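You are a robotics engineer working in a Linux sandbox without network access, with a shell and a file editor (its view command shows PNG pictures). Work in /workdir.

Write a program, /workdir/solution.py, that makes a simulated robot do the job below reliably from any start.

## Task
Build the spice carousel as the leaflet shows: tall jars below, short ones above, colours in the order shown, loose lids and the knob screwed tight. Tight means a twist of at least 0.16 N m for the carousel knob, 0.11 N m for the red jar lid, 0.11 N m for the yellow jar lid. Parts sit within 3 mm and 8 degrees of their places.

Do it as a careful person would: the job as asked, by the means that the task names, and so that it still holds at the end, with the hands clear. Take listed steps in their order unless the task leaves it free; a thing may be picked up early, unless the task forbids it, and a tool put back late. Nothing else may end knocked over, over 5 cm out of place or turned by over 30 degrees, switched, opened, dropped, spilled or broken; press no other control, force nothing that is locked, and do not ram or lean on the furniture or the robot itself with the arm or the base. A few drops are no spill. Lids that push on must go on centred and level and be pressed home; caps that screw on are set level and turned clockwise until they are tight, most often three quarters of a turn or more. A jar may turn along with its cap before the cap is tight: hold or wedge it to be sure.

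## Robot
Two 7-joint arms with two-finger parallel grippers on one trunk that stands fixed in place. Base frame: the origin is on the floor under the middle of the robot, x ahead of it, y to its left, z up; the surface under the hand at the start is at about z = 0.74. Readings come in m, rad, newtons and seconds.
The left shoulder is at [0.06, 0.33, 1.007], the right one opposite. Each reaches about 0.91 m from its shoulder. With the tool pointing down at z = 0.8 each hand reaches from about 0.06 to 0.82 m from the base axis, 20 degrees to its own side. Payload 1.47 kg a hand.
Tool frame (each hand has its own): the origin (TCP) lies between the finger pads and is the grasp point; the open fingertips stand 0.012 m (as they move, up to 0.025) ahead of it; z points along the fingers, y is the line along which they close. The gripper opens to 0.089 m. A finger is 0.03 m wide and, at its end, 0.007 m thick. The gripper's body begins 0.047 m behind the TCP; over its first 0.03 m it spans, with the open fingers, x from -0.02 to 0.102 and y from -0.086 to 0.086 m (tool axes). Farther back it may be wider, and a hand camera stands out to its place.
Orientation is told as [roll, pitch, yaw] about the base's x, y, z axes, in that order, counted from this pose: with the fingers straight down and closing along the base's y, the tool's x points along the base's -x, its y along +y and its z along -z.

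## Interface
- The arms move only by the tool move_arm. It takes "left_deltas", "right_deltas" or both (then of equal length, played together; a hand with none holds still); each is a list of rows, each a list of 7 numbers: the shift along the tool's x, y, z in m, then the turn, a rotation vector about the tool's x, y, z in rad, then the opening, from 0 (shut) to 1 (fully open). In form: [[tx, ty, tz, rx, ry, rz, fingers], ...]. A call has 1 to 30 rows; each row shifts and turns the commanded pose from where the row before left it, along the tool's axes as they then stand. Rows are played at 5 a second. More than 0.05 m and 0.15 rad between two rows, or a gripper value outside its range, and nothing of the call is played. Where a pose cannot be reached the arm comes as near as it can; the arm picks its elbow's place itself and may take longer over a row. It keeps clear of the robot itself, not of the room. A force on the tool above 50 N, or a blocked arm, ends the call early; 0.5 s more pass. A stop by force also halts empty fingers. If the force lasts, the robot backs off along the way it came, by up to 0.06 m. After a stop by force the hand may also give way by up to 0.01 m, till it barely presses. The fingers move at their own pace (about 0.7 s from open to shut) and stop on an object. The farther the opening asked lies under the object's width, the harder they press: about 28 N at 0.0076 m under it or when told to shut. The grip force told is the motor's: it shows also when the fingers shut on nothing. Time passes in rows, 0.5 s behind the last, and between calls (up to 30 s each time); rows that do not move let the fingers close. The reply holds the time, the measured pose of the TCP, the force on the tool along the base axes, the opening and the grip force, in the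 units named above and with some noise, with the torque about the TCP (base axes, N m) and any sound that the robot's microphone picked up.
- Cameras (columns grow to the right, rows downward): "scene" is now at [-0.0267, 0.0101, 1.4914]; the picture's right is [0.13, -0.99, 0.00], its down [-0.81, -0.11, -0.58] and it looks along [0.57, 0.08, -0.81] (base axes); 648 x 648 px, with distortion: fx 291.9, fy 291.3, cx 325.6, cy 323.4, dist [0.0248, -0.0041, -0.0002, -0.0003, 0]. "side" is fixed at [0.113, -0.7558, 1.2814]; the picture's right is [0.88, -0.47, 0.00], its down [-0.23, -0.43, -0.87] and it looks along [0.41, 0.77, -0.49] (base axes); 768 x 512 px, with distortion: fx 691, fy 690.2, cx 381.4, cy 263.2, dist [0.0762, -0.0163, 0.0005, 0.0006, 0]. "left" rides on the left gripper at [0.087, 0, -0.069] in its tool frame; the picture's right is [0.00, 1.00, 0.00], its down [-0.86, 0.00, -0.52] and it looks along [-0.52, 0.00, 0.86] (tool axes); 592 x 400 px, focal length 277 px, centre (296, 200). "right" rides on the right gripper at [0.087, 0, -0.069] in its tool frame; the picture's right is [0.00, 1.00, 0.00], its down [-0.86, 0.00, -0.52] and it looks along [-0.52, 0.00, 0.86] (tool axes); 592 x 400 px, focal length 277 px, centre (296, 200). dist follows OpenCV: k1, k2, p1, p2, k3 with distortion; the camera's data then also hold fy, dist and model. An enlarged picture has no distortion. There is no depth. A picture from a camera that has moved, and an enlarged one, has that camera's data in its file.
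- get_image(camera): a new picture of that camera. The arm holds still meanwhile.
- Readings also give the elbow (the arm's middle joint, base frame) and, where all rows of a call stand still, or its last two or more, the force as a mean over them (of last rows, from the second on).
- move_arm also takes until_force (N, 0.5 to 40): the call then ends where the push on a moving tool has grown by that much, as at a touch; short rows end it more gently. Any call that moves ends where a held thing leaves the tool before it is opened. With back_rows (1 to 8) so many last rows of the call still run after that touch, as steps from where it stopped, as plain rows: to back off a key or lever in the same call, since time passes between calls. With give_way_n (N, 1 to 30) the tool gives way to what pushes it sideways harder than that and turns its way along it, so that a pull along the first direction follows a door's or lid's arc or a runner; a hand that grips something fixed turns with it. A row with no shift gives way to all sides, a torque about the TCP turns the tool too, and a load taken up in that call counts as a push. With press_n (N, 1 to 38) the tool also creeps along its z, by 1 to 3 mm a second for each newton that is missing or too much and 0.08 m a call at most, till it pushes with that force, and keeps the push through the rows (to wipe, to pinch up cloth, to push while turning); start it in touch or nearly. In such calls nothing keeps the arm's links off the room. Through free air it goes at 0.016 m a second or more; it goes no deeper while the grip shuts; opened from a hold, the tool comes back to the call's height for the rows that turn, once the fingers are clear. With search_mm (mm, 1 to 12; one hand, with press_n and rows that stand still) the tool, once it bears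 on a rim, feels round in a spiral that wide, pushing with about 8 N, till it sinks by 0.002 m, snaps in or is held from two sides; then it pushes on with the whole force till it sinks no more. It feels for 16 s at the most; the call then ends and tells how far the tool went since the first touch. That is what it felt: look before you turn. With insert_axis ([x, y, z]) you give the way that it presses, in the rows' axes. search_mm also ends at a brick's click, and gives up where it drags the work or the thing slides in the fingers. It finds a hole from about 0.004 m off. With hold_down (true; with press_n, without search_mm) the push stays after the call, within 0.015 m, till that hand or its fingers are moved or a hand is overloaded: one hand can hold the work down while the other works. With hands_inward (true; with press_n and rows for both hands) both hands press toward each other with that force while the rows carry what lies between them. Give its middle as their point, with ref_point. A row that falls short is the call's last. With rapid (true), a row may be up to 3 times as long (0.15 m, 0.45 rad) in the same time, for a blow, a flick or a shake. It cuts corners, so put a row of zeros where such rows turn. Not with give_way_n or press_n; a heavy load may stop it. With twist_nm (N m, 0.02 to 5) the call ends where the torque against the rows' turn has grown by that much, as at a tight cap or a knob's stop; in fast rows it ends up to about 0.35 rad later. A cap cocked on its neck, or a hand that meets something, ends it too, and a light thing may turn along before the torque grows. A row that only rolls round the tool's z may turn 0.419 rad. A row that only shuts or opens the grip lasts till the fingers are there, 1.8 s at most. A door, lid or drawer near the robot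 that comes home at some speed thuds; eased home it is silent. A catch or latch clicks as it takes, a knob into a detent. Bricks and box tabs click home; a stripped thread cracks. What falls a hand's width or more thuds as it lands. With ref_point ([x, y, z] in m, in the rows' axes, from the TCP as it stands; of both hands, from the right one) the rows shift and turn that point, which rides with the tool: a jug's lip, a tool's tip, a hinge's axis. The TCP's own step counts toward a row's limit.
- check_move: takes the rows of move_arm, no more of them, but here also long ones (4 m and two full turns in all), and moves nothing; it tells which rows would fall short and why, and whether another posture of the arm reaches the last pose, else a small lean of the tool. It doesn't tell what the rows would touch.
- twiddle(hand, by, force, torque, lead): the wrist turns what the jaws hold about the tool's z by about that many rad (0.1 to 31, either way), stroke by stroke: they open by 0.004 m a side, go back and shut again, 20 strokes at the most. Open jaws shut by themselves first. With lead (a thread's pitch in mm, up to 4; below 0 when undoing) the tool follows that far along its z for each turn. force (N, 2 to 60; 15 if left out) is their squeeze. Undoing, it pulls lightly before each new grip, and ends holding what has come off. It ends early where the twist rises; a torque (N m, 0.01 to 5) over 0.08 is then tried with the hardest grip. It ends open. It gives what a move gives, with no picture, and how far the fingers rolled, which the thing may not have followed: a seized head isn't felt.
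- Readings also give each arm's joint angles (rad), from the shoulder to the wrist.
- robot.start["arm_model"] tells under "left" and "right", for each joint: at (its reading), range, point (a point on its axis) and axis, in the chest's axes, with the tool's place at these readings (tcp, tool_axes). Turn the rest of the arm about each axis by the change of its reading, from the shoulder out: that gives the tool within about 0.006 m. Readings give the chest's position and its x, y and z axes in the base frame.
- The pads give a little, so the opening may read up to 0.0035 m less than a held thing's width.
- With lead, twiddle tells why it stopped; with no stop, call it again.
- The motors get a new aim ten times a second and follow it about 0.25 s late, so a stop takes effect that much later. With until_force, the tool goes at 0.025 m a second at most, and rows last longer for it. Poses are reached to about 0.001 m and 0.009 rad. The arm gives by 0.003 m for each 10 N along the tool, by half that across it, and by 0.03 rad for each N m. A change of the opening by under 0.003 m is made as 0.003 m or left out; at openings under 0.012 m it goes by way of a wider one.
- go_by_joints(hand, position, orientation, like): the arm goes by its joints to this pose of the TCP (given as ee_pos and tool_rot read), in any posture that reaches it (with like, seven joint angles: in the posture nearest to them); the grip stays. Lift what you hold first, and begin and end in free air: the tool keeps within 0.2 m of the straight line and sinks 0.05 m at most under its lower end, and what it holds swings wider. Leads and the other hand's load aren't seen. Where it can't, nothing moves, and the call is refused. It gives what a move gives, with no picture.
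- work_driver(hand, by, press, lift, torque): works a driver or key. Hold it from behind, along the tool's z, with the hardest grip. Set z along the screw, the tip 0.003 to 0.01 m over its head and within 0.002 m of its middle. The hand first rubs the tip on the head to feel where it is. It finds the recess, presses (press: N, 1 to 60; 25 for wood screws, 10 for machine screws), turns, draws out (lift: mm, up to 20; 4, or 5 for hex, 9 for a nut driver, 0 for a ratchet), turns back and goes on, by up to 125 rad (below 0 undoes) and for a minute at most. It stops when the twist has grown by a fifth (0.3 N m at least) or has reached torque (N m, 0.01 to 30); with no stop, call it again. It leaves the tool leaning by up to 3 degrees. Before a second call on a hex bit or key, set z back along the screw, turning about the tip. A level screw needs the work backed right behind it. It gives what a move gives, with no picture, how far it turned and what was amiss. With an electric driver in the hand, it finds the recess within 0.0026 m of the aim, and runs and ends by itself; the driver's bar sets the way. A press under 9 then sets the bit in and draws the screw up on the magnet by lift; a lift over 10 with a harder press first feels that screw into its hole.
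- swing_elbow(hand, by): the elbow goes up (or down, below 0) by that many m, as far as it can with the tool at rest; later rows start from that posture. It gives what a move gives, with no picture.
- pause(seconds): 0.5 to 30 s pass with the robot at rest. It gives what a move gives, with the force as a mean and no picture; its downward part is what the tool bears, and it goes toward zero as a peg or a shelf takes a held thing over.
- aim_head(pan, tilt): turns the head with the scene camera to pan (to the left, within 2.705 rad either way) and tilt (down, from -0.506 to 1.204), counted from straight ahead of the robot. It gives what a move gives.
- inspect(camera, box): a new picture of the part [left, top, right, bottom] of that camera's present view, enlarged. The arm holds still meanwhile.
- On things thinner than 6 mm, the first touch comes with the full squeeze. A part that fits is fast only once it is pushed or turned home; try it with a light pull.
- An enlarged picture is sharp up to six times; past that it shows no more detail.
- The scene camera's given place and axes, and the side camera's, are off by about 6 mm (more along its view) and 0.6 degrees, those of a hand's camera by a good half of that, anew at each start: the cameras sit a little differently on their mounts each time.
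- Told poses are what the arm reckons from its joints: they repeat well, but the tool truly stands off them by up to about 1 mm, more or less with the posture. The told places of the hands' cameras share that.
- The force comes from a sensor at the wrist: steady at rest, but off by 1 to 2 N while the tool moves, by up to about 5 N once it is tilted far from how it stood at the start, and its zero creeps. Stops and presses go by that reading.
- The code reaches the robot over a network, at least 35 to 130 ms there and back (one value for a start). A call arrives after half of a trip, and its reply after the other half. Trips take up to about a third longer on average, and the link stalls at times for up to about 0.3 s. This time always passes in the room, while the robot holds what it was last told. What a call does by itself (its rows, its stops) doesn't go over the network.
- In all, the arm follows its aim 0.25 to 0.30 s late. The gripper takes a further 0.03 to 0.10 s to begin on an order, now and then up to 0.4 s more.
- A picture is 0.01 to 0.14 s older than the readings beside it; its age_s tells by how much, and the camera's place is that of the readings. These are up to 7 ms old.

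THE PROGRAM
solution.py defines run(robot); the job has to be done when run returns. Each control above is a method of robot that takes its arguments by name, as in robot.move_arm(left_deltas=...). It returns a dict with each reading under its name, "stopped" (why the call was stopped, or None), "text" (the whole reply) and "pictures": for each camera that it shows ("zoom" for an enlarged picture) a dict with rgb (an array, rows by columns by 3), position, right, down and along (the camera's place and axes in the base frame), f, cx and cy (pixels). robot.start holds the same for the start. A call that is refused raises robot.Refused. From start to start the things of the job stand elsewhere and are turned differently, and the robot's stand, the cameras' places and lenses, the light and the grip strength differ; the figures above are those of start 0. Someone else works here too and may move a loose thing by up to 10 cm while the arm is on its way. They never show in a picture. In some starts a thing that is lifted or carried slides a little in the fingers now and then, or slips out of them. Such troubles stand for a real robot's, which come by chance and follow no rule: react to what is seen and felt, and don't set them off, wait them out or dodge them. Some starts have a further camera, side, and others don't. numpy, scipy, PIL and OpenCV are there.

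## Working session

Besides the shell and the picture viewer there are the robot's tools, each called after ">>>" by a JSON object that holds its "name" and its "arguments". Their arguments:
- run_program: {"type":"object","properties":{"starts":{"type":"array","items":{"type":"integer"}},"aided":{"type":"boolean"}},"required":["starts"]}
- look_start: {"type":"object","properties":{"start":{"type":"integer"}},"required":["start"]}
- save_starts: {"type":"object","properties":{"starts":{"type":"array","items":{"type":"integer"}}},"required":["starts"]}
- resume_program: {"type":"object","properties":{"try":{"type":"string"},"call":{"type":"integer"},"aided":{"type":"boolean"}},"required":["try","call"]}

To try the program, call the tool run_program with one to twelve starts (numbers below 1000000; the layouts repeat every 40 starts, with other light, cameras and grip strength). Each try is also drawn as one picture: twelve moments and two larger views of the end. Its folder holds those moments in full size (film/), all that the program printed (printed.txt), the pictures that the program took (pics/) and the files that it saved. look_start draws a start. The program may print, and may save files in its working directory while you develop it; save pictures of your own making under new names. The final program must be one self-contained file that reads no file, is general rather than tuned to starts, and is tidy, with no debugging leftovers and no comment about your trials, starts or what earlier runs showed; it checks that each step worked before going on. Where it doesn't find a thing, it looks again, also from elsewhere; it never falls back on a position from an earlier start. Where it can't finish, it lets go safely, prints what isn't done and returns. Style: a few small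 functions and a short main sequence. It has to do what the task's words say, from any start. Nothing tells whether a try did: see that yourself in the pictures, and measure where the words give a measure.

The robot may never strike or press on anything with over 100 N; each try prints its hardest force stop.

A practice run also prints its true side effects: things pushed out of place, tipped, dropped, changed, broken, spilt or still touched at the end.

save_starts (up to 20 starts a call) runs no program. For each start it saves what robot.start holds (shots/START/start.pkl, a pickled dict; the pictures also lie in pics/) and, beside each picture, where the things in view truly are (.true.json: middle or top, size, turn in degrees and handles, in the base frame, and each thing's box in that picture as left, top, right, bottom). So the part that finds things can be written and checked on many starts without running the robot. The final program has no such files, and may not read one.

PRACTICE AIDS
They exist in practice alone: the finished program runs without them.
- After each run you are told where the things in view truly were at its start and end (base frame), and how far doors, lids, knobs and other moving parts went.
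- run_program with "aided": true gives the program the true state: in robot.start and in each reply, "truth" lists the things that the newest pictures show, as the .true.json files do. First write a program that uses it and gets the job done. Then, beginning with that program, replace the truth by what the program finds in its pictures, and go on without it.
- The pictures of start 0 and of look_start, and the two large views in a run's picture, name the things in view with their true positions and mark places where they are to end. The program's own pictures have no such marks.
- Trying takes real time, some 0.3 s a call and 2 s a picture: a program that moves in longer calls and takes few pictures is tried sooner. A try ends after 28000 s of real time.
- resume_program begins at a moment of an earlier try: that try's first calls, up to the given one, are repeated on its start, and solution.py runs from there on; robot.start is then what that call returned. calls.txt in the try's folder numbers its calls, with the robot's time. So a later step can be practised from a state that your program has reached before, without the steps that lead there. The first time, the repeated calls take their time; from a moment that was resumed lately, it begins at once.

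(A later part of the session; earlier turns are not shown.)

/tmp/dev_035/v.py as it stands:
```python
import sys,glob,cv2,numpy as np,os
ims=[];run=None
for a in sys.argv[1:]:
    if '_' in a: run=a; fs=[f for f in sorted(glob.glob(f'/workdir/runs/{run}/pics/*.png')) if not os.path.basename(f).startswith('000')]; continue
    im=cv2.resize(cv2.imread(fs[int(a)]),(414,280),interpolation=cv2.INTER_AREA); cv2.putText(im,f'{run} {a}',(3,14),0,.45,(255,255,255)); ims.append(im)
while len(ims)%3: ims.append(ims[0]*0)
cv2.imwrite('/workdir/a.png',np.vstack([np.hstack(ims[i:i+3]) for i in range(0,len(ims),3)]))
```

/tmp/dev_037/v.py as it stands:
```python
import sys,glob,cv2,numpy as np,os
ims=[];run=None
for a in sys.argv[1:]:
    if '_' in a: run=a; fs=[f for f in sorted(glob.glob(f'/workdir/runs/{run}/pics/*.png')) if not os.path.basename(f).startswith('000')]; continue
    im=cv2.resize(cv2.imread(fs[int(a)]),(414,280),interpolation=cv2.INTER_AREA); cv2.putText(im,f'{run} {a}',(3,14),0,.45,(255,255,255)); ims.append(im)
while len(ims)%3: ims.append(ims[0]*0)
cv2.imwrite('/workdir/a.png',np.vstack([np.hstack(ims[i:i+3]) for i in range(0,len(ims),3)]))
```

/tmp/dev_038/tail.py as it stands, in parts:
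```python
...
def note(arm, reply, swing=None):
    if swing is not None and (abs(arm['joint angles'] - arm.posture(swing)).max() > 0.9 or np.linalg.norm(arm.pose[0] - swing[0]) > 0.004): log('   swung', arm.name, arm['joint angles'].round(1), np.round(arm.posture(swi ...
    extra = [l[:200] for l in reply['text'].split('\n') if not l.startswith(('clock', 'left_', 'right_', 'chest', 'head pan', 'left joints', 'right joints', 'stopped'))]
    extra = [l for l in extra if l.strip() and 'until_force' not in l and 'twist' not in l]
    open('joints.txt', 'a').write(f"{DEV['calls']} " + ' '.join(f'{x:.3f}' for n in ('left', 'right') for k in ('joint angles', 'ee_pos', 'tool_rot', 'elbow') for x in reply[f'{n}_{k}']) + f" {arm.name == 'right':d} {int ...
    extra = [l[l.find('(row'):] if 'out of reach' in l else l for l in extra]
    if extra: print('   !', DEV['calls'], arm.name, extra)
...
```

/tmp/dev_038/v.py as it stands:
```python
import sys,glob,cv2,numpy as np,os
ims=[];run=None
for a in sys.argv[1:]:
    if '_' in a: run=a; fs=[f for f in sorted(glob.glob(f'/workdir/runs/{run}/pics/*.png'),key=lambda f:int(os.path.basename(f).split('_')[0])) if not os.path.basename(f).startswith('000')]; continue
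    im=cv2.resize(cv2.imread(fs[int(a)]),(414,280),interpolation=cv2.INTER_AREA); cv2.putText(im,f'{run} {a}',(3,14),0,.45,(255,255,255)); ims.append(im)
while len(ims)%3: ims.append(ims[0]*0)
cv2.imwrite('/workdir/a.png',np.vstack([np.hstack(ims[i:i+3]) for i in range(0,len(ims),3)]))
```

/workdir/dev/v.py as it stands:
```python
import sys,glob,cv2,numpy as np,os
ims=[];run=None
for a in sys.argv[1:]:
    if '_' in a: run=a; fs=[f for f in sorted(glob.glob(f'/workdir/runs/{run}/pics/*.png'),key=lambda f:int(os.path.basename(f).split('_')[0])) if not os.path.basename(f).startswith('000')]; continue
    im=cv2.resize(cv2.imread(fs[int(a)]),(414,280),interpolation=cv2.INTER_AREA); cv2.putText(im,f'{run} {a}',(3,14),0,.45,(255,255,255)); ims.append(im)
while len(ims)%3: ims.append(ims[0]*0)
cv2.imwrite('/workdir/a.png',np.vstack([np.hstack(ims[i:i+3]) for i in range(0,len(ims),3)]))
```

```bash
cd /workdir; sed -n '/== 22 /,$p' runs/038_start23/log.txt | cut -c1-200; cat dev/off.py
```

```text
== 22 red lid of the short jar call 944 clock 1354.5 real 1253
[944/130] crew 1.04 left turn 0.26 hold 3 sweep 0.79
[944/130] turn 0.257 by red short jar right 1
[949/131]    refit wood tray 0.94 [0.7 0.2] -0.4 [0.8027 0.0565 0.872 ] [0.    0.003] -2.884
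[949/131]    refit red short jar 1.07 [ 0.1 -0.5] 2.1 [0.7483 0.0409 0.877 ] [-0.027  0.01 ] -2.883
[961/132]    refit wood tray 0.88 [0.2 0.2] 0.1 [0.8028 0.0567 0.872 ] [-0.002 -0.008] -2.653
[963/132]    swung right [-1.1  1.3  1.8  2.6  0.2 -0.8  1.7] [ 0.3  0.1  0.   2.6  0.  -1.1  2.8] [ 0. -0. -1.]
[968/133]    steady sees 0.84 [-2.3 -2.8  1.4] [-0.0115 -0.0161]
[974/133]    steadied 0.0418 [-0.8 -1.2 -2.2] [0.7406 0.0165 0.9017]
[978/134]    refit wood tray 0.93 [-1.3 -0.1] 0.5 [0.8015 0.0566 0.872 ] [-0.     0.009] -2.619
[978/134]    refit red short jar 1.02 [-1.3  1. ] 2.2 [0.7519 0.0283 0.8772] [-0.02  -0.003] -2.618
[996/134]    stroke 3.93 True 0.0 [-0.3 -1.3  0.4] 0.0428 0.9508
[1018/134]    stroke 6.1 True -0.022 [-0.6 -1.9 -0.1] 0.0425 0.9498
[1039/134]    stroke 6.36 True 0.379 [ 0.2 -1.5  0.7] 0.0428 0.9485
[1039/134] tight after 6.36
[1048/135]    refit wood tray 0.85 [ 1.7 -0.1] 0.5 [0.8033 0.0565 0.872 ] [-0.005  0.001] -2.614
[1048/135]    refit red short jar 0.87 [-0.9 -0.5] 0.3 [0.7528 0.0275 0.8768] [-0.007  0.002] -2.614
== 23 short jars call 1050 clock 1508.7 real 1441
[1050/135] resurvey
[1074/147]    refit wood tray 0.82 [-0.4  0.3] 0.7 [0.8028 0.0568 0.872 ] [-0.006  0.017] -2.609
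[1074/147]    riders white 1.04 black 0.89 green 0.00 blue 0.00 red 0.96 yellow 0.73
[1074/147]    confirm green short jar 0.16 [   1.6   -3.1 -133.8] 0.264 None
[1074/147]    confirm blue short jar 0.31 [   1.7   -1.1 -133.6] 0.244 wood
[1098/159]    refit wood tray 0.81 [-0.4  0.4] 0.2 [0.8025 0.0572 0.872 ] [-0.002  0.009] -2.609
[1098/159]    riders white 1.05 black 0.96 red 0.98 yellow 0.87
[1098/159]    confirm green short jar 0.73 [-1.3 -1.2  2.4] 0.056 yellow
[1098/159]    confirm blue short jar 0.59 [-4.3 -4.5  0.6] 0.397 None
[1122/171]    refit wood tray 0.81 [ 0.  -0.1] 0.2 [0.8025 0.0571 0.872 ] [-0.003  0.01 ] -2.609
[1122/171]    riders white 1.07 black 0.97 red 0.96 yellow 0.86
[1122/171]    confirm green short jar 0.71 [-1.3 -1.2  2.4] 0.056 yellow
[1122/171]    confirm blue short jar 0.6 [-3.4 -3.5 -1. ] 0.399 black
Trouble: can't find the green short jar, the blue short jar
[1130/171] resurvey
[1154/183]    refit wood tray 0.82 [0.6 0.1] 0.8 [0.8031 0.0572 0.872 ] [-0.007  0.015] -2.606
[1154/183]    riders white 1.00 black 0.94 red 0.87 yellow 0.71
[1154/183]    confirm green short jar 0.26 [  -0.3   -3.9 -134.7] 0.25 None
[1154/183]    confirm blue short jar 0.38 [  -4.1    5.9 -136.7] 0.263 wood
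[1178/195]    refit wood tray 0.8 [-0.5 -0.2] 0.5 [0.8026 0.057  0.872 ] [-0.003  0.008] -2.612
[1178/195]    riders white 1.06 black 0.96 red 0.94 yellow 0.86
[1178/195]    confirm green short jar 0.64 [  -7.1   -2.9 -134.1] 0.212 None
[1178/195]    confirm blue short jar 0.68 [-1.2 -2.   1.9] 0.222 blue
[1178/195] resurvey
[1206/207]    refit wood tray 0.81 [0.6 0.3] 1.0 [0.8032 0.0573 0.872 ] [-0.006  0.014] -2.606
[1206/207]    riders white 1.03 black 0.60 red 0.96 yellow 0.68
[1206/207]    confirm green short jar 0.0 [-2.4  5.1  2.4] 0.0 None
[1206/207]    confirm blue short jar 0.0 [  -1.9   -5.6 -132.7] 0.0 None
[1230/219]    refit wood tray 0.79 [-0.5 -0.2] 0.7 [0.8027 0.0571 0.872 ] [-0.003  0.01 ] -2.611
[1230/219]    riders white 1.08 black 1.01 red 0.97 yellow 0.87
[1230/219]    confirm green short jar 0.0 [-2.4  5.1  2.4] 0.0 None
[1230/219]    confirm blue short jar 0.56 [-2.1 -2.5 -0.9] 0.381 black
[1254/231]    refit wood tray 0.79 [ 0.1 -0. ] 0.8 [0.8028 0.0571 0.872 ] [-0.003  0.01 ] -2.611
[1254/231]    riders white 1.08 black 1.00 red 0.95 yellow 0.87
[1254/231]    confirm green short jar 0.0 [-2.4  5.1  2.4] 0.0 None
[1254/231]    confirm blue short jar 0.56 [-2.1 -2.5 -0.9] 0.381 black
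Trouble: can't find the green short jar, the blue short jar
[1262/231] resurvey
[1286/243]    refit wood tray 0.81 [0.5 0.1] 0.8 [0.8032 0.0572 0.872 ] [-0.006  0.014] -2.606
[1286/243]    riders white 1.02 black 0.75 red 0.89 yellow 0.68
[1286/243]    confirm green short jar 0.0 [-2.4  5.1  2.4] 0.0 wood
[1286/243]    confirm blue short jar 0.0 [  -1.9   -5.6 -132.7] 0.0 None
[1310/255]    refit wood tray 0.8 [-0.5 -0.3] -0.0 [0.8028 0.0568 0.872 ] [-0.003  0.009] -2.611
[1310/255]    riders white 1.04 black 0.96 red 0.95 yellow 0.77
[1310/255]    confirm green short jar 0.0 [-2.4  5.1  2.4] 0.0 wood
[1310/255]    confirm blue short jar 0.53 [  -2.7  -12.7 -132.7] 0.0 None
[1334/267]    refit wood tray 0.79 [-0.   0.1] 0.0 [0.8027 0.0569 0.872 ] [-0.003  0.01 ] -2.611
[1334/267]    riders white 1.02 black 0.95 red 0.92 yellow 0.78
[1334/267]    confirm green short jar 0.0 [-2.4  5.1  2.4] 0.0 wood
[1334/267]    confirm blue short jar 0.49 [  -2.8  -12.5 -132.7] 0.0 black
Trouble: can't find the green short jar, the blue short jar
[1342/267] resurvey
[1366/279]    refit wood tray 0.86 [0.1 0.2] 0.7 [0.8028 0.0571 0.872 ] [-0.008  0.019] -2.606
[1366/279]    riders white 1.06 black 1.02 red 0.90 yellow 0.66
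[1366/279]    confirm green short jar 0.0 [-2.4  5.1  2.4] 0.0 wood
[1366/279]    confirm blue short jar 0.0 [  -1.9   -5.6 -132.7] 0.0 None
[1390/291]    refit wood tray 0.81 [-0.2 -0. ] 0.5 [0.8026 0.0571 0.872 ] [-0.006  0.011] -2.61
[1390/291]    riders white 1.09 black 1.01 red 0.94 yellow 0.84
[1390/291]    confirm green short jar 0.0 [-2.4  5.1  2.4] 0.0 wood
[1390/291]    confirm blue short jar 0.54 [  -3.2  -11.8 -132.7] 0.0 None
[1414/303]    refit wood tray 0.8 [ 0.1 -0. ] 0.4 [0.8027 0.0571 0.872 ] [-0.006  0.011] -2.61
[1414/303]    riders white 1.08 black 1.01 red 0.93 yellow 0.83
[1414/303]    confirm green short jar 0.0 [-2.4  5.1  2.4] 0.0 wood
[1414/303]    confirm blue short jar 0.59 [  -3.3  -11.3 -132.7] 0.0 None
Trouble: can't find the green short jar, the blue short jar
FAILED 23 short jars troubles 5 resurveys 7
import sys,glob,pickle,os
src=''.join(open('/workdir/dev/'+f).read()+'\n\n' for f in ('p1.py','p2.py','p3.py','p4.py','tail.py'))
exec(compile(src,'sol','exec'))
class Fake:
    start={}
    class Refused(Exception): pass
    def check_move(self,**k): return {'text':'every row is in reach'}
def load(run,step):
    global RUN
    RUN=glob.glob(f'/workdir/runs/{run}')[0]
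    bench,first,steps=begin(Fake(),pickle.load(open(f'{RUN}/state{step}.pkl','rb'))); globals()['bench']=bench
    bench.park=lambda arm: None
    return bench,steps
def find(name): return [t for t in bench.things if name in str(t)]
def why(arm,pose,gap,without=()):
    q=[(str(t),round(float(room(pose,gap,t.skin).min()),2)) for t in bench.things if t not in without]+[('leaf',room(pose,gap,bench.leaflet).min()),('clutter',room(pose,gap,bench.clutter).min())]
    h=(pose[0][2]+box_corners(hand_boxes(gap))@pose[1][2]).min(1).reshape(2,-1).min(0)-MAT
    print(arm.name,'head',round(heading_of(pose[1]),2),'slack',round(arm.slack(pose),3),'roll',round(arm.roll(pose),2),'low',round(h[:2].min()*1000,1),round(h[2:].min()*1000,1),[x for x in q if x[1]<2])
def view_of(i):
    call,name,p,R,gap,pic,mount,mat=pickle.load(open(RUN+'/pics.pkl','rb'))[i]
    fs=[f for f in sorted(glob.glob(RUN+'/pics/*.png'),key=lambda f:int(os.path.basename(f).split('_')[0])) if not os.path.basename(f).startswith('000')]
    fs=fs[-len(pickle.load(open(RUN+'/pics.pkl','rb'))):]
    pic=dict(pic,rgb=cv2.imread(fs[i])[...,::-1].copy()); c=Camera(); c.mount,c.mat=mount,mat
    v=View(pic,c,p,R,gap); v.rgb=pic['rgb']; v.file=fs[i]; return v
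def draw(v,things,sc=2,mask=True):
    im=v.rgb[...,::-1].copy()
    if mask: im[cv2.morphologyEx(v.clear,cv2.MORPH_GRADIENT,np.ones((2,2)))>0]=(255,0,255)
    im=cv2.resize(im,None,fx=sc,fy=sc,interpolation=cv2.INTER_CUBIC)
    for t in things:
        P,_=t.outline(v.p,things); P=P[v.shows(P)]
        for u in (v.project(P)+0.5)*sc: cv2.circle(im,(int(u[0]),int(u[1])),0,(0,255,0),2)
    return im
```

```bash
cd /workdir; grep -n -B14 -A8 "Trouble" runs/038_start20/log.txt | cut -c1-250; sed -n '/== 21 /,/== 23/p' runs/038_start20/log.txt | cut -c1-200
```

```text
135-[605/80]    lowered False [-0.2713 -0.105  -0.3018] [-1.2  0.4  0.3]
136-[609/81]    refit wood tray 1.15 [-0.3  0.1] -1.0 [0.6648 0.0475 0.872 ] [-0.001  0.001] 0.152
137-== 15 short jars call 609 clock 891.0 real 985
138-[609/81] costs red 0.18 black 0.16 white 0.18 yellow 0.18 green 0.20 blue 0.31
139-[609/81] take black short jar [ 0.4562 -0.1936  0.773 ] right hold 0 head 0.52 0.68 cost 0.0 0.0
140-[626/83]    in hand 1.03 [ 0.4 -0.5 -0.3] 0.0424
141-[626/83]    refit wood tray 1.11 [0.2 0.2] -0.8 [0.6653 0.0476 0.872 ] [-0.006  0.001] -0.895
142-[631/83]    lowered False [-0.3556  0.4797 -0.7999] [-0.6  1.1 -0.5]
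143-[635/84]    refit wood tray 1.22 [ 0.1 -0.3] -0.4 [0.6655 0.0474 0.872 ] [-0.036 -0.007] -0.895
144-[635/84]    refit black short jar 1.07 [1.7 1. ] 0.3 [0.6097 0.0395 0.8749] [-0.061 -0.024] -0.895
145-== 16 short jars call 635 clock 924.1 real 1008
146-[635/84] costs red 0.19 white 0.27 yellow 0.16 green 0.21 blue 0.42
147-[635/84] take yellow short jar [ 0.4291 -0.2735  0.773 ] right hold 0 head 0.0 0.41 cost 0.0 0.02
148-   ! 650 right ['stops so far: 1, the hardest at 50 N']
149:Trouble: the right arm was stopped: stopped in row 1 (right hand): the force on the tool passed its limit at 50 N (the readings are from after the stop); the commanded pose is now the measured one
150-   ! 651 right ['stops so far: 1, the hardest at 50 N']
151-   ! 652 right ['stops so far: 1, the hardest at 50 N']
152-   ! 653 right ['stops so far: 1, the hardest at 50 N']
153-   ! 654 right ['stops so far: 1, the hardest at 50 N']
154-   ! 655 right ['stops so far: 1, the hardest at 50 N']
155-[655/85] resurvey
156-   ! 656 left ['stops so far: 1, the hardest at 50 N']
157-   ! 658 right ['stops so far: 1, the hardest at 50 N']
--
526-   ! 1037 left ['stops so far: 1, the hardest at 50 N']
527-   ! 1039 left ['stops so far: 1, the hardest at 50 N']
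528-   ! 1040 left ['stops so far: 1, the hardest at 50 N']
529-   ! 1042 left ['stops so far: 1, the hardest at 50 N']
530-   ! 1044 left ['stops so far: 1, the hardest at 50 N']
531-   ! 1045 left ['stops so far: 1, the hardest at 50 N']
532-   ! 1047 left ['stops so far: 1, the hardest at 50 N']
533-[1048/145]    confirm wood knob 0.86 [ 1.6 -3.   3.2] 1.478 wood
534-   ! 1050 left ['stops so far: 1, the hardest at 50 N']
535-   ! 1051 left ['stops so far: 1, the hardest at 50 N']
536-   ! 1052 left ['stops so far: 1, the hardest at 50 N']
537-   ! 1053 left ['stops so far: 1, the hardest at 50 N']
538-   ! 1054 left ['stops so far: 1, the hardest at 50 N']
539-   ! 1055 left ['stops so far: 2, the hardest at 50 N']
540:Trouble: the left arm was stopped: stopped in row 1 (left hand): the force on the tool passed its limit at 50 N (the readings are from after the stop); the commanded pose is now the measured one
541-   ! 1056 left ['stops so far: 2, the hardest at 50 N']
542-   ! 1057 left ['stops so far: 2, the hardest at 50 N']
543-   ! 1058 left ['stops so far: 2, the hardest at 50 N']
544-   ! 1059 left ['stops so far: 2, the hardest at 50 N']
545-   ! 1060 left ['stops so far: 2, the hardest at 50 N']
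546-[1060/145] resurvey
547-   ! 1061 left ['stops so far: 2, the hardest at 50 N']
548-   ! 1063 right ['stops so far: 2, the hardest at 50 N']
== 21 red lid of the short jar call 816 clock 1171.2 real 1162
[816/114] take red lid [ 0.4699 -0.3435  0.753 ] right hold 2 head 0.26 0.68 cost 0.0 0.01
   ! 817 right ['stops so far: 1, the hardest at 50 N']
   ! 818 right ['stops so far: 1, the hardest at 50 N']
   ! 820 right ['stops so far: 1, the hardest at 50 N']
   ! 823 right ['stops so far: 1, the hardest at 50 N']
   ! 824 right ['stops so far: 1, the hardest at 50 N']
   ! 825 right ['stops so far: 1, the hardest at 50 N']
   ! 826 right ['stops so far: 1, the hardest at 50 N']
   ! 827 right ['stops so far: 1, the hardest at 50 N']
   ! 828 right ['stops so far: 1, the hardest at 50 N']
   ! 829 right ['stops so far: 1, the hardest at 50 N']
   ! 831 right ['stops so far: 1, the hardest at 50 N']
   ! 832 right ['stops so far: 1, the hardest at 50 N']
[833/116]    in hand 0.98 [-0.1 -0.5 -0.9] 0.0421
[833/116]    refit wood tray 1.11 [0.4 1.3] -0.3 [0.6654 0.0483 0.872 ] [-0.005 -0.005] -0.895
[833/116]    refit red open short jar 1.16 [ 1.  -0.5] -0.3 [0.7027 0.0025 0.877 ] [-0.028  0.01 ] -0.895
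   ! 834 right ['stops so far: 1, the hardest at 50 N']
   ! 835 right ['stops so far: 1, the hardest at 50 N']
   ! 836 right ['stops so far: 1, the hardest at 50 N']
   ! 837 right ['stops so far: 1, the hardest at 50 N']
   ! 838 right ['stops so far: 1, the hardest at 50 N']
[838/116]    lowered False [0.1574 0.0289 1.1086] [-1.7  0.5  2.4]
   ! 839 right ['stops so far: 1, the hardest at 50 N']
   ! 840 right ['stops so far: 1, the hardest at 50 N']
   ! 841 right ['stops so far: 1, the hardest at 50 N']
[842/117]    lid on? [1.01 0.65]
== 22 red lid of the short jar call 842 clock 1203.2 real 1180
[842/117] crew 0.94 left turn -1.73 hold 0 sweep 1.05
[842/117] turn -0.865 by blue short jar right 1
   ! 843 right ['stops so far: 1, the hardest at 50 N']
   ! 844 right ['stops so far: 1, the hardest at 50 N']
   ! 846 right ['stops so far: 1, the hardest at 50 N']
[847/118]    refit wood tray 1.07 [-0.5 -0.6] -0.1 [0.6648 0.0477 0.872 ] [-0.001  0.009] -0.878
[847/118]    refit blue short jar 1.19 [0.  0.8] -0.5 [0.6278 0.0931 0.8765] [-0.    -0.006] -0.878
   ! 849 right ['stops so far: 1, the hardest at 50 N']
   ! 850 right ['stops so far: 1, the hardest at 50 N']
   ! 851 right ['stops so far: 1, the hardest at 50 N']
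   ! 852 right ['stops so far: 1, the hardest at 50 N']
   ! 853 right ['stops so far: 1, the hardest at 50 N']
   ! 854 right ['stops so far: 1, the hardest at 50 N']
   ! 855 right ['stops so far: 1, the hardest at 50 N']
   ! 856 right ['stops so far: 1, the hardest at 50 N']
   ! 857 right ['stops so far: 1, the hardest at 50 N']
[858/119]    refit wood tray 1.06 [ 0.5 -0.5] -0.6 [0.6653 0.0472 0.872 ] [0.015 0.003] -1.721
[858/119] turn -0.905 by red short jar right 0
   ! 859 right ['stops so far: 1, the hardest at 50 N']
   ! 860 right ['stops so far: 1, the hardest at 50 N']
   ! 862 right ['stops so far: 1, the hardest at 50 N']
[863/120]    refit wood tray 1.06 [0.4 0.4] 0.3 [0.6657 0.0476 0.872 ] [0.002 0.001] -1.715
[863/120]    refit red short jar 1.13 [-0.4 -0.1] 3.1 [ 0.6573 -0.011   0.8771] [ 0.001 -0.01 ] -1.715
   ! 865 right ['stops so far: 1, the hardest at 50 N']
   ! 866 right ['stops so far: 1, the hardest at 50 N']
   ! 867 right ['stops so far: 1, the hardest at 50 N']
   ! 868 right ['stops so far: 1, the hardest at 50 N']
   ! 869 right ['stops so far: 1, the hardest at 50 N']
   ! 870 right ['stops so far: 1, the hardest at 50 N']
   ! 871 right ['stops so far: 1, the hardest at 50 N']
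   ! 872 right ['stops so far: 1, the hardest at 50 N']
   ! 873 right ['stops so far: 1, the hardest at 50 N']
   ! 874 right ['stops so far: 1, the hardest at 50 N']
   ! 875 right ['stops so far: 1, the hardest at 50 N']
[876/121]    refit wood tray 1.08 [-0.8 -0. ] 0.2 [0.6649 0.0476 0.872 ] [0.004 0.008] -2.605
   ! 877 right ['stops so far: 1, the hardest at 50 N']
[878/121]    swung right [ 2.1 -1.1 -1.3  2.6  0.3 -0.9  1.9] [ 0.4 -0.   0.   2.6  0.  -1.1  2.9] [-0. -0.  0.]
   ! 878 right ['stops so far: 1, the hardest at 50 N']
   ! 880 right ['stops so far: 1, the hardest at 50 N']
   ! 882 right ['stops so far: 1, the hardest at 50 N']
[883/122]    steady sees 0.88 [-1.7  0.1  1.2] [-0.015   0.0066]
   ! 884 right ['stops so far: 1, the hardest at 50 N']
   ! 885 right ['stops so far: 1, the hardest at 50 N']
   ! 886 right ['stops so far: 1, the hardest at 50 N']
   ! 887 right ['stops so far: 1, the hardest at 50 N']
   ! 888 right ['stops so far: 1, the hardest at 50 N']
   ! 889 right ['stops so far: 1, the hardest at 50 N']
[889/122]    steadied 0.0411 [-1.4  0.2 -1.1] [0.6    0.0069 0.9029]
   ! 890 left ['stops so far: 1, the hardest at 50 N']
   ! 892 left ['stops so far: 1, the hardest at 50 N']
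   ! 893 left ['stops so far: 1, the hardest at 50 N']
[894/123]    refit wood tray 1.08 [ 0.7 -0.6] 0.2 [0.6656 0.0471 0.872 ] [-0.001  0.009] -2.63
[894/123]    refit red short jar 0.87 [-1.   1.8] 2.2 [0.613  0.0199 0.8772] [-0.023 -0.002] -2.63
   ! 896 left ['stops so far: 1, the hardest at 50 N']
   ! 897 left ['stops so far: 1, the hardest at 50 N']
   ! 898 left ['stops so far: 1, the hardest at 50 N']
   ! 899 left ['stops so far: 1, the hardest at 50 N']
   ! 900 left ['stops so far: 1, the hardest at 50 N']
   ! 901 left ['stops so far: 1, the hardest at 50 N']
   ! 902 left ['stops so far: 1, the hardest at 50 N']
   ! 903 left ['stops so far: 1, the hardest at 50 N']
   ! 904 left ['stops so far: 1, the hardest at 50 N']
   ! 905 left ['stops so far: 1, the hardest at 50 N']
   ! 906 left ['stops so far: 1, the hardest at 50 N']
   ! 907 left ['stops so far: 1, the hardest at 50 N']
   ! 908 left ['stops so far: 1, the hardest at 50 N']
   ! 909 left ['stops so far: 1, the hardest at 50 N']
   ! 910 left ['stops so far: 1, the hardest at 50 N']
   ! 911 left ['stops so far: 1, the hardest at 50 N']
   ! 912 left ['stops so far: 1, the hardest at 50 N']
   ! 913 left ['stops so far: 1, the hardest at 50 N']
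   ! 914 left ['stops so far: 1, the hardest at 50 N']
   ! 915 left ['stops so far: 1, the hardest at 50 N']
   ! 916 left ['stops so far: 1, the hardest at 50 N']
   ! 917 left ['stops so far: 1, the hardest at 50 N']
   ! 918 left ['stops so far: 1, the hardest at 50 N']
   ! 919 left ['stops so far: 1, the hardest at 50 N']
   ! 920 left ['stops so far: 1, the hardest at 50 N']
   ! 921 left ['stops so far: 1, the hardest at 50 N']
   ! 922 left ['stops so far: 1, the hardest at 50 N']
   ! 923 left ['stops so far: 1, the hardest at 50 N']
   ! 924 left ['stops so far: 1, the hardest at 50 N']
   ! 925 left ['stops so far: 1, the hardest at 50 N']
   ! 926 left ['stops so far: 1, the hardest at 50 N']
   ! 927 left ['stops so far: 1, the hardest at 50 N']
   ! 928 left ['stops so far: 1, the hardest at 50 N']
[928/123]    stroke 7.86 True 0.0 [-0.9  1.   0.7] 0.0429 0.9487
   ! 929 left ['stops so far: 1, the hardest at 50 N']
   ! 930 left ['stops so far: 1, the hardest at 50 N']
   ! 931 left ['stops so far: 1, the hardest at 50 N']
   ! 933 left ['stops so far: 1, the hardest at 50 N']
   ! 935 left ['stops so far: 1, the hardest at 50 N']
   ! 937 left ['stops so far: 1, the hardest at 50 N']
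   ! 939 left ['stops so far: 1, the hardest at 50 N']
   ! 941 left ['stops so far: 1, the hardest at 50 N']
   ! 943 left ['stops so far: 1, the hardest at 50 N']
   ! 945 left ['stops so far: 1, the hardest at 50 N']
   ! 947 left ['stops so far: 1, the hardest at 50 N']
   ! 949 left ['stops so far: 1, the hardest at 50 N']
   ! 951 left ['stops so far: 1, the hardest at 50 N']
   ! 953 left ['stops so far: 1, the hardest at 50 N']
[954/123]    stroke 8.18 True 0.47 [-1.6  1.1  0.6] 0.0421 0.9483
[954/123] tight after 8.18
   ! 955 left ['stops so far: 1, the hardest at 50 N']
   ! 956 left ['stops so far: 1, the hardest at 50 N']
   ! 957 left ['stops so far: 1, the hardest at 50 N']
   ! 958 left ['stops so far: 1, the hardest at 50 N']
   ! 959 left ['stops so far: 1, the hardest at 50 N']
   ! 960 left ['stops so far: 1, the hardest at 50 N']
   ! 961 right ['stops so far: 1, the hardest at 50 N']
   ! 962 right ['stops so far: 1, the hardest at 50 N']
[963/124]    refit wood tray 0.99 [-0.9  0.5] 1.0 [0.6647 0.0476 0.872 ] [ 0.001 -0.003] -2.604
[963/124]    refit red short jar 0.98 [ 0.  -0.1] 0.4 [0.6129 0.0189 0.877 ] [-0.004 -0.001] -2.604
   ! 964 right ['stops so far: 1, the hardest at 50 N']
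   ! 965 right ['stops so far: 1, the hardest at 50 N']
== 23 short jars call 965 clock 1389.6 real 1398
```

```bash
cd /workdir; sed -i "s/'twist' not in l\]/'twist' not in l and 'stops so far' not in l]/" dev/tail.py; grep -v "stops so far" runs/038_start20/log.txt | sed -n '/== 16 /,/== 17/p;/== 25 /,/== 26/p' | cut -c1-200; cd dev; python3 k2.py ../runs/038_start20 1 636 656 2>&1 | cut -c1-200 || true; cat k2.py; grep -n "^6[45][0-9]" ../runs/038_start20/calls.txt | cut -c1-200 | head -20
```

```text
== 16 short jars call 635 clock 924.1 real 1008
[635/84] costs red 0.19 white 0.27 yellow 0.16 green 0.21 blue 0.42
[635/84] take yellow short jar [ 0.4291 -0.2735  0.773 ] right hold 0 head 0.0 0.41 cost 0.0 0.02
Trouble: the right arm was stopped: stopped in row 1 (right hand): the force on the tool passed its limit at 50 N (the readings are from after the stop); the commanded pose is now the measured one
[655/85] resurvey
[679/97]    refit wood tray 0.91 [ 0.2 -0.2] -0.2 [0.6657 0.0472 0.872 ] [-0.032 -0.012] -0.896
[679/97]    riders black 0.95
[679/97]    confirm wood knob 0.7 [-0.1808  0.3099 -0.4156] 1.511 black
[679/97]    confirm yellow short jar 0.82 [  0.5  -4.2 -34.4] 0.0 yellow
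[679/97] costs red 0.19 white 0.26 yellow 0.18 green 0.20 blue 0.41
[679/97] take yellow short jar [ 0.4301 -0.2786  0.773 ] right hold 1 head -0.0 0.41 cost 0.0 0.01
[695/99]    in hand 1.12 [-0.  -0.7  0.3] 0.0424
[695/99]    refit wood tray 1.03 [-0.5  0.3] -0.0 [0.6652 0.0475 0.872 ] [-0.044 -0.012] -0.9
[700/99]    lowered False [-0.193   0.0381 -1.065 ] [-0.5  0.7 -0.7]
[704/100]    refit wood tray 1.06 [-0.2  0.2] -0.5 [0.6649 0.0477 0.872 ] [-0.014  0.001] -0.889
[704/100]    refit yellow short jar 1.06 [ 1.3 -1.1] -0.4 [0.7235 0.0558 0.8778] [-0.021  0.001] -0.89
== 17 short jars call 704 clock 1021.4 real 1072
== 25 knob call 1033 clock 1483.1 real 1446
[1033/142] set aside wood knob [0.4716 0.054  0.7532] -> [0.5    0.02   0.7613] 1.5
[1033/142] take wood knob [0.4716 0.054  0.7532] left hold 5 head 1.53 -1.57 cost 0.36 0.76
[1048/145]    confirm wood knob 0.86 [ 1.6 -3.   3.2] 1.478 wood
Trouble: the left arm was stopped: stopped in row 1 (left hand): the force on the tool passed its limit at 50 N (the readings are from after the stop); the commanded pose is now the measured one
[1060/145] resurvey
[1084/157]    refit wood tray 0.76 [-0.9 -0.1] -0.5 [0.6648 0.0473 0.872 ] [ 0.003 -0.002] -3.037
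[1084/157]    riders black 1.07 yellow 0.83 red 1.02 white 1.06 green 1.11 blue 1.05
[1084/157]    confirm wood knob 0.85 [-2.   0.  -0.8] 1.495 red
[1084/157] set aside wood knob [0.4713 0.051  0.7555] -> [0.5    0.02   0.7613] 1.5
[1084/157] take wood knob [0.4713 0.051  0.7555] right hold 5 head 1.51 -1.57 cost 0.17 0.99
[1099/160]    confirm wood knob 0.87 [0.2 2.1 4.5] 1.48 wood
[1100/160]    check: (row 9: the arm is stretched; short by 0.032 m and 0.035 rad; another posture of the arm reaches the last pose)
[1100/160] Replan
[1100/160] set aside wood knob [0.4714 0.0531 0.76  ] -> [0.5    0.02   0.7613] 1.5
[1100/160] take wood knob [0.4714 0.0531 0.76  ] left hold 5 head 1.51 -1.57 cost 0.36 0.83
[1128/164]    in hand 1.11 [-1.1  0.2  0.9] 0.0593
[1130/164]    lowered False [-0.5813 -0.206  -0.4666] [-2.3  0.7  2.7]
[1134/165]    confirm wood knob 1.06 [ 0.3  0.6 -3.5] 1.464 wood
[1139/166]    refit wood tray 0.98 [0.8 0.2] 0.4 [0.6656 0.0475 0.872 ] [-0.001 -0.005] -3.039
[1139/166] take wood knob [0.4996 0.0204 0.7574] left hold 0 head -3.13 -0.79 cost 0.26 0.01
[1154/169]    confirm wood knob 0.94 [ 0.5 -1.8  3.8] 1.44 wood
[1167/170]    in hand 1.03 [-0.1 -0.8 -0.2] 0.0325
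[1172/170]    lowered False [0.0899 0.4892 0.1732] [-1.7  0.7  2.7]
== 26 knob call 1176 clock 1695.8 real 1543
636 [ 0.5  0.   0.1  2.   0.   0.8 -0.1] tcp [ 0.52 -0.02  1.01] z [ 0.3  0.2 -0.9] head 0.7 wrist [ 0.39 -0.11  1.21] elbow [ 0.1 -0.3  1.3]
637 [ 0.2 -0.7  0.   2.6 -0.1  0.9  0.2] tcp [ 0.42 -0.27  1.01] z [ 0.3  0.  -0.9] head 0.0 wrist [ 0.26 -0.29  1.22] elbow [-0.08 -0.35  1.27]
639 [ 0.1 -0.3  0.1  2.9 -0.2  0.2  0.3] tcp [ 0.42 -0.27  0.84] z [ 0.3 -0.  -0.9] head -0.0 wrist [ 0.26 -0.3   1.05] elbow [ 0.02 -0.33  1.3 ]
642 [ 0.2 -0.3 -0.   2.9 -0.1  0.2  0.1] tcp [ 0.42 -0.28  0.84] z [ 0.3  0.  -0.9] head 0.1 wrist [ 0.26 -0.3   1.05] elbow [ 0.02 -0.34  1.3 ]
643 [ 0.1 -0.1  0.   2.9 -0.1 -0.   0.1] tcp [ 0.42 -0.28  0.79] z [ 0.3  0.  -0.9] head 0.1 wrist [ 0.26 -0.31  1.  ] elbow [ 0.09 -0.33  1.3 ]
644 [ 0.  -0.1  0.1  2.9 -0.2 -0.   0.2] tcp [ 0.42 -0.28  0.79] z [ 0.3  0.  -0.9] head 0.1 wrist [ 0.27 -0.31  1.  ] elbow [ 0.09 -0.33  1.3 ]
645 [ 0.1 -0.1 -0.   2.9 -0.1 -0.   0.1] tcp [ 0.42 -0.28  0.79] z [ 0.3  0.  -0.9] head 0.1 wrist [ 0.26 -0.31  1.  ] elbow [ 0.09 -0.33  1.3 ]
646 [ 0.  -0.1  0.1  2.9 -0.2 -0.   0.2] tcp [ 0.42 -0.28  0.79] z [ 0.3  0.  -0.9] head 0.1 wrist [ 0.27 -0.31  1.  ] elbow [ 0.09 -0.33  1.3 ]
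647 [ 0.  -0.1  0.1  2.9 -0.2 -0.   0.2] tcp [ 0.42 -0.28  0.79] z [ 0.3  0.  -0.9] head 0.1 wrist [ 0.27 -0.31  1.  ] elbow [ 0.09 -0.33  1.3 ]
648 [ 0.2 -0.2 -0.   2.9 -0.1  0.1  0.1] tcp [ 0.42 -0.28  0.83] z [ 0.3  0.  -0.9] head 0.1 wrist [ 0.27 -0.3   1.03] elbow [ 0.05 -0.33  1.3 ]
650 [ 0.2 -0.2 -0.   2.9 -0.1  0.1  0.1] tcp [ 0.42 -0.28  0.83] z [ 0.3  0.  -0.9] head 0.1 wrist [ 0.27 -0.3   1.04] elbow [ 0.04 -0.33  1.3 ]
651 [ 0.2 -0.2 -0.   2.9 -0.1  0.1  0.1] tcp [ 0.42 -0.28  0.83] z [ 0.3  0.  -0.9] head 0.1 wrist [ 0.27 -0.3   1.04] elbow [ 0.04 -0.33  1.3 ]
652 [ 0.2 -0.4 -0.   2.9 -0.1  0.4  0.1] tcp [ 0.42 -0.28  0.88] z [ 0.3  0.  -0.9] head 0.1 wrist [ 0.26 -0.3   1.08] elbow [-0.01 -0.34  1.29]
653 [ 0.2 -0.4 -0.   2.9 -0.1  0.4  0.1] tcp [ 0.42 -0.28  0.88] z [ 0.3  0.  -0.9] head 0.1 wrist [ 0.26 -0.3   1.08] elbow [-0.01 -0.34  1.29]
654 [ 0.2 -0.7 -0.   2.6 -0.   0.8  0.1] tcp [ 0.42 -0.28  1.01] z [ 0.3  0.  -0.9] head 0.1 wrist [ 0.26 -0.3   1.22] elbow [-0.08 -0.36  1.27]
655 [-0.6 -0.7 -0.1  2.5  0.1  1.  -0.4] tcp [ 0.36 -0.54  1.07] z [ 0.4 -0.1 -0.9] head -0.3 wrist [ 0.21 -0.46  1.27] elbow [-0.06 -0.25  1.27]
from k import *
r,a,lo,hi=sys.argv[1],int(sys.argv[2]),int(sys.argv[3]),int(sys.argv[4])
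J=np.loadtxt(f'/workdir/runs/{r}/joints.txt')
for row in J[(J[:,0]>=lo)&(J[:,0]<=hi)&(J[:,-2]==a)]:
    q=row[1+16*a:8+16*a]; P,t,R=fk(('left','right')[a],q)
    print(int(row[0]),q.round(1),'tcp',t.round(2),'z',R[:,2].round(1),'head',round(heading_of(R),1),'wrist',P[4].round(2),'elbow',P[3].round(2))
640:640 932.9 s get_image
641:641 933.1 s check_move
642:642 934.1 s move_arm
643:643 936.9 s move_arm
644:644 937.8 s move_arm
645:645 938.8 s move_arm
646:646 939.8 s move_arm
647:647 941.5 s move_arm
648:648 942.6 s move_arm
649:649 942.8 s check_move
650:650 943.4 s move_arm
651:651 944.4 s move_arm
652:652 945.6 s move_arm
653:653 947.0 s move_arm
654:654 949.0 s move_arm
655:655 950.7 s go_by_joints
656:656 955.6 s move_arm
657:657 955.7 s get_image
658:658 960.6 s move_arm
659:659 960.7 s get_image
```

```bash
cd /workdir; awk '$1>=646 && $1<=652 {printf "%s: ", $1; for(i=18;i<=30;i++) printf "%s ", $i; print ""}' runs/038_start20/joints.txt; awk '$1>=1050 && $1<=1057 {printf "%s: ", $1; for(i=2;i<=14;i++) printf "%s ", $i; print ""}' runs/038_start20/joints.txt; sed -n 1046,1058p runs/038_start20/calls.txt; ls runs/038_start20 | head -50 | tr '\n' ' '; python3 dev/v.py 038_start20 85 143 144 145 159 160
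```

```text
646: 0.049 -0.080 0.065 2.908 -0.175 -0.028 0.159 0.418 -0.276 0.794 0.007 0.342 -3.011 
647: 0.049 -0.080 0.065 2.908 -0.175 -0.028 0.161 0.418 -0.276 0.794 0.005 0.344 -3.011 
648: 0.154 -0.227 -0.017 2.906 -0.091 0.117 0.093 0.418 -0.276 0.826 0.005 0.346 -3.011 
650: 0.157 -0.241 -0.019 2.904 -0.087 0.134 0.091 0.418 -0.276 0.829 0.005 0.346 -3.011 
651: 0.157 -0.241 -0.019 2.906 -0.087 0.133 0.091 0.417 -0.276 0.829 0.006 0.344 -3.011 
652: 0.176 -0.435 -0.030 2.871 -0.066 0.356 0.075 0.417 -0.276 0.878 0.005 0.349 -3.011 
1050: 0.773 0.237 -0.291 2.313 1.100 0.557 1.044 0.472 0.058 0.816 0.108 -0.515 -1.677 
1051: 0.768 0.365 -0.283 2.272 1.257 0.553 0.885 0.473 0.058 0.773 0.101 -0.516 -1.684 
1052: 0.766 0.367 -0.281 2.272 1.260 0.553 0.888 0.473 0.058 0.772 0.098 -0.517 -1.677 
1053: 0.766 0.367 -0.276 2.278 1.271 0.548 0.881 0.471 0.058 0.770 0.098 -0.518 -1.674 
1054: 0.766 0.370 -0.274 2.274 1.272 0.546 0.880 0.471 0.057 0.770 0.098 -0.518 -1.676 
1055: 0.764 0.354 -0.281 2.281 1.250 0.555 0.899 0.472 0.059 0.775 0.094 -0.518 -1.673 
1056: 0.763 0.356 -0.279 2.281 1.255 0.553 0.892 0.472 0.061 0.774 0.096 -0.518 -1.673 
1057: 0.794 0.218 -0.325 2.309 1.049 0.586 1.096 0.472 0.060 0.824 0.089 -0.512 -1.667 
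1046 1502.0 s check_move
1047 1504.6 s move_arm
1048 1504.6 s get_image
1049 1505.1 s check_move
1050 1506.1 s move_arm
1051 1508.8 s move_arm
1052 1509.8 s move_arm
1053 1510.8 s move_arm
1054 1512.3 s move_arm
1055 1513.4 s move_arm
1056 1514.9 s move_arm
1057 1516.1 s move_arm
1058 1517.1 s move_arm
calls.txt film film.png joints.txt log.txt pics pics.pkl printed.txt solution.py state0.pkl state1.pkl state10.pkl state11.pkl state12.pkl state13.pkl state14.pkl state15.pkl state16.pkl state17.pkl state18.pkl state19.pkl state2.pkl state20.pkl state21.pkl state22.pkl state23.pkl state24.pkl state25.pkl state26.pkl state27.pkl state3.pkl state4.pkl state5.pkl state6.pkl state7.pkl state8.pkl state9.pkl state99.pkl 
```

View /workdir/a.png

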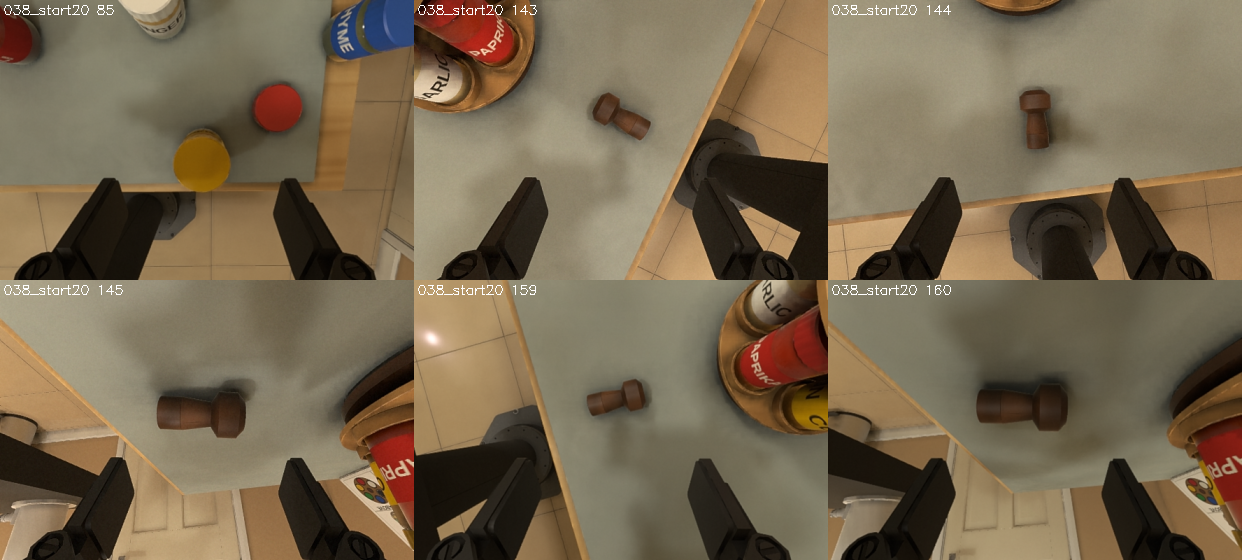

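```bash
cd /workdir; grep -B12 -A6 "Trouble: the right arm falls" runs/038_start21/log.txt | cut -c1-220; echo ======; grep -B12 -A10 "Trouble: the left hand closed" runs/038_start23/log.txt | cut -c1-220; echo =====; grep -B3 "Replan" runs/038_start{21,22,23,26,28,32,35,38}/log.txt | cut -c14-230 | grep -v "^$"
```

```text
[600/91]    in hand 0.76 [-0.  -0.2  2.1] 0.0225
[605/91]    lowered False [-0.9121  0.6739  0.0017] [ 0.  -1.9  0.6]
[609/92]    refit white sleeve 0.92 [-0.1 -0.2] 0.7 [0.64   0.0076 0.802 ] [-0.  0.] 0.125
== 14 upper tray call 609 clock 908.5 real 992
[615/93]    refit wood tray 0.75 [-0.6 -0.9] -2.0 [0.6395 0.0069 0.772 ] [0.001 0.002] -2.633
[615/93] take wood tray [ 0.6423 -0.2081  0.761 ] right hold 0 head 0.23 0.52 cost 0.0 0.0
[633/95]    in hand 0.77 [ 0.7  0.5 -1.3] 0.0231
[638/95]    lowered False [-0.3338 -0.6309 -0.1001] [-0.7 -0.2  1.1]
[642/96]    refit wood tray 1.05 [ 0.3 -0. ] -1.1 [0.6398 0.0069 0.872 ] [-0.002  0.005] 0.151
== 15 short jars call 642 clock 951.5 real 1018
[642/96] costs green 0.15 red 0.18 black 0.14 white 0.14 yellow 0.18 blue 0.16
[642/96] take white short jar [ 0.3902 -0.3879  0.773 ] right hold 0 head -0.26 0.41 cost 0.0 0.01
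Trouble: the right arm falls short
[668/97] resurvey
[692/109]    refit wood tray 0.74 [0.7 0.1] -0.5 [0.6402 0.0071 0.872 ] [-0.001  0.002] 0.977
[692/109]    riders
[692/109]    confirm wood knob 0.92 [-4.4 -2.5 -0.1] 1.451 wood
[692/109]    confirm white short jar 0.27 [  9.9  -5.6 -25.2] 0.0 white
[716/121]    refit wood tray 0.85 [-0.3  0.2] -0.5 [0.64   0.0073 0.872 ] [-0.003  0.007] 0.973
======
[87/21]    refit wood tray 1.06 [-0.2 -0.3] -0.8 [0.8009 0.0564 0.772 ] [-0.005  0.006] -0.114
== 2 tall jars call 87 clock 142.6 real 209
[87/21] costs blue 0.22 green 0.24 yellow 0.19 red 0.26 black 0.44 white inf
[87/21] take yellow open tall jar [0.5796 0.4077 0.787 ] left hold 0 head 0.0 -0.38 cost 0.0 0.01
[104/23]    in hand 1.0 [-0.  -0.2  0.1] 0.0418
[104/23]    refit wood tray 1.06 [ 0.1 -0.5] -0.3 [0.8012 0.0562 0.772 ] [0.002 0.006] 0.932
[109/23]    lowered False [-0.0165  0.3348 -0.6179] [-0.6 -0.9 -0.2]
[113/24]    refit wood tray 1.05 [ 0.5 -0.3] 0.1 [0.8017 0.0558 0.772 ] [-0.016  0.044] 0.943
[113/24]    refit yellow open tall jar 1.05 [ 0.9 -1. ] -0.3 [0.7789 0.1079 0.7743] [-0.03   0.058] 0.943
== 3 tall jars call 113 clock 175.8 real 236
[113/24] costs blue 0.29 green 0.32 red 0.77 black 0.52 white inf
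[113/24] take blue tall jar [0.7166 0.4782 0.788 ] left hold 0 head 0.26 -0.37 cost 0.0 0.07
Trouble: the left hand closed to 0.0000 m, not on something 0.0420 m wide
[129/25] resurvey
[153/37]    refit wood tray 0.96 [0.7 0.8] 1.4 [0.8024 0.0566 0.772 ] [-0.018  0.039] 0.948
[153/37]    riders yellow 0.93
[153/37]    confirm wood knob 1.05 [-6.  -0.3  0.4] 1.435 wood
[153/37]    confirm blue tall jar 0.24 [-9.4 -2.1  0.6] 0.172 white
[153/37] costs blue 0.25 green 0.31 red 0.81 black 0.46 white inf
[153/37] take blue tall jar [0.6311 0.4615 0.788 ] left hold 0 head 0.26 -0.36 cost 0.0 0.06
[165/39]    in hand 1.11 [ 0.5 -0.1  0.1] 0.0425
[165/39]    refit wood tray 1.0 [-0.8 -0.4] 0.5 [0.8016 0.0563 0.772 ] [-0.018  0.04 ] 0.945
[170/39]    lowered False [ 0.521   0.2291 -0.8348] [-1.2 -0.8  0.5]
=====
t21/log.txt-[136/37]    refit wood tray 0.96 [ 0.1 -0.4] 0.3 [0.64   0.0078 0.772 ] [-0.032 -0.038] -1.172
t21/log.txt-[136/37]    riders white 0.98
t21/log.txt-[136/37]    confirm blue tall jar 0.08 [-0.4 -4.1 -0. ] 0.0 white
t21/log.txt:[136/37] Replan
t22/log.txt-[212/46]    riders blue 0.99 green 1.00 red 0.86 yellow 0.91
t22/log.txt-[212/46]    confirm wood knob 0.91 [-1.3  5.5 -0.4] 1.421 wood
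t22/log.txt-[212/46]    confirm black tall jar 0.1 [-0.6 -2.3 -0. ] 0.0 white
t22/log.txt:[212/46] Replan
t23/log.txt-[623/91] take white sleeve [ 0.6419 -0.2398  0.781 ] right hold 1 head 0.26 0.52 cost 0.0 0.0
t23/log.txt-[625/91]    swung right [ 1.2 -0.2 -1.   2.5  0.2 -0.2 -0.4] [ 0.1 -0.1  0.   2.5  0.  -0.2 -0.1] [-0. -0.  0.]
t23/log.txt-[629/92]    check: (row 14: joint 1 at its end (1 is at the shoulder); short by 0.006 m and 0.0 rad; another posture of the arm reaches the last pose
t23/log.txt:[629/92] Replan
t26/log.txt-[166/40]    refit wood tray 0.97 [-0.2 -0.7] 0.6 [ 0.7471 -0.1014  0.772 ] [-0.042 -0.007] -0.942
t26/log.txt-[166/40]    riders blue 1.04 white 1.01
t26/log.txt-[166/40]    confirm black tall jar 0.26 [1.8 9.8 0. ] 0.0 white
t26/log.txt:[166/40] Replan
t26/log.txt-[940/134]    refit wood tray 0.97 [ 0.4 -0.1] 0.1 [ 0.7473 -0.1014  0.872 ] [ 0.008 -0.007] -2.51
t26/log.txt-[940/134] take white short jar [0.9014 0.1783 0.7671] left hold 8 head -0.11 -3.56 cost 0.32 0.66
t26/log.txt-[956/137]    check: (row 8: the arm is stretched; short by 0.015 m and 0.209 rad; another posture of the arm reaches the last pose)
t26/log.txt:[956/137] Replan
t26/log.txt-[982/149]    riders yellow 0.91 blue 0.95 red 0.94 green 0.93 black 0.92
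t26/log.txt-[982/149] costs white 2.78
t26/log.txt-[982/149] take white short jar [0.9009 0.1785 0.7679] left hold 5 head -0.07 -3.55 cost 1.53 0.62
t26/log.txt:[997/152] Replan
t28/log.txt-[622/89]    refit wood tray 0.81 [ 0.4 -1.2] -0.9 [ 0.7749 -0.0085  0.772 ] [0.015 0.001] 2.904
t28/log.txt-[622/89]    riders green 0.92 black 0.99 red 0.87 yellow 0.94 blue 0.89 white 0.98
t28/log.txt-[622/89]    confirm white sleeve 0.89 [-0.1 -2.1 -0. ] 0.0 white
t28/log.txt:[622/89] Replan
t28/log.txt-[629/90]    swung left [ 1.5 -0.2 -1.1  2.5 -0.3 -0.2  0.1] [ 0.3 -0.1  0.   2.5  0.  -0.2 -0.1] [ 0. -0.  0.]
t28/log.txt-[632/91]    strayed? red lid 0.32 0.4
t28/log.txt-[633/91]    check: (row 13: joint 1 at its end (1 is at the shoulder); short by 0.006 m and 0.0 rad; another posture of the arm reaches the last pose
t28/log.txt:[633/91] Replan
t32/log.txt-[887/121] set aside wood knob [ 0.4557 -0.0539  0.7612] -> [ 0.5    -0.02    0.7613] 1.5
t32/log.txt-[887/121] take wood knob [ 0.4557 -0.0539  0.7612] left hold 3 head -0.01 -3.14 cost 0.02 0.24
t32/log.txt-[903/124]    check: (row 16: joint 7 at its end (1 is at the shoulder); short by 0.0 m and 0.175 rad; another posture of the arm reaches the last pose
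t32/log.txt:[903/124] Replan
t35/log.txt-[118/34]    riders
t35/log.txt-[118/34]    confirm wood knob 0.95 [-0.2  5.4 -0.3] 1.425 wood
t35/log.txt-[118/34]    confirm wood tray 0.17 [ 1.8 -0.7 -0. ] 0.0 wood
t35/log.txt:[118/34] Replan
t38/log.txt-[251/49]    refit wood tray 0.77 [-0.   0.8] 0.3 [ 0.6665 -0.0271  0.772 ] [-0.009  0.004] -1.451
t38/log.txt-[251/49]    riders white 0.85 black 0.83 green 0.92 blue 0.96 red 0.82
t38/log.txt-[251/49]    confirm yellow open tall jar 0.09 [-10.7   0.7   0. ] 0.0 white
t38/log.txt:[251/49] Replan
```

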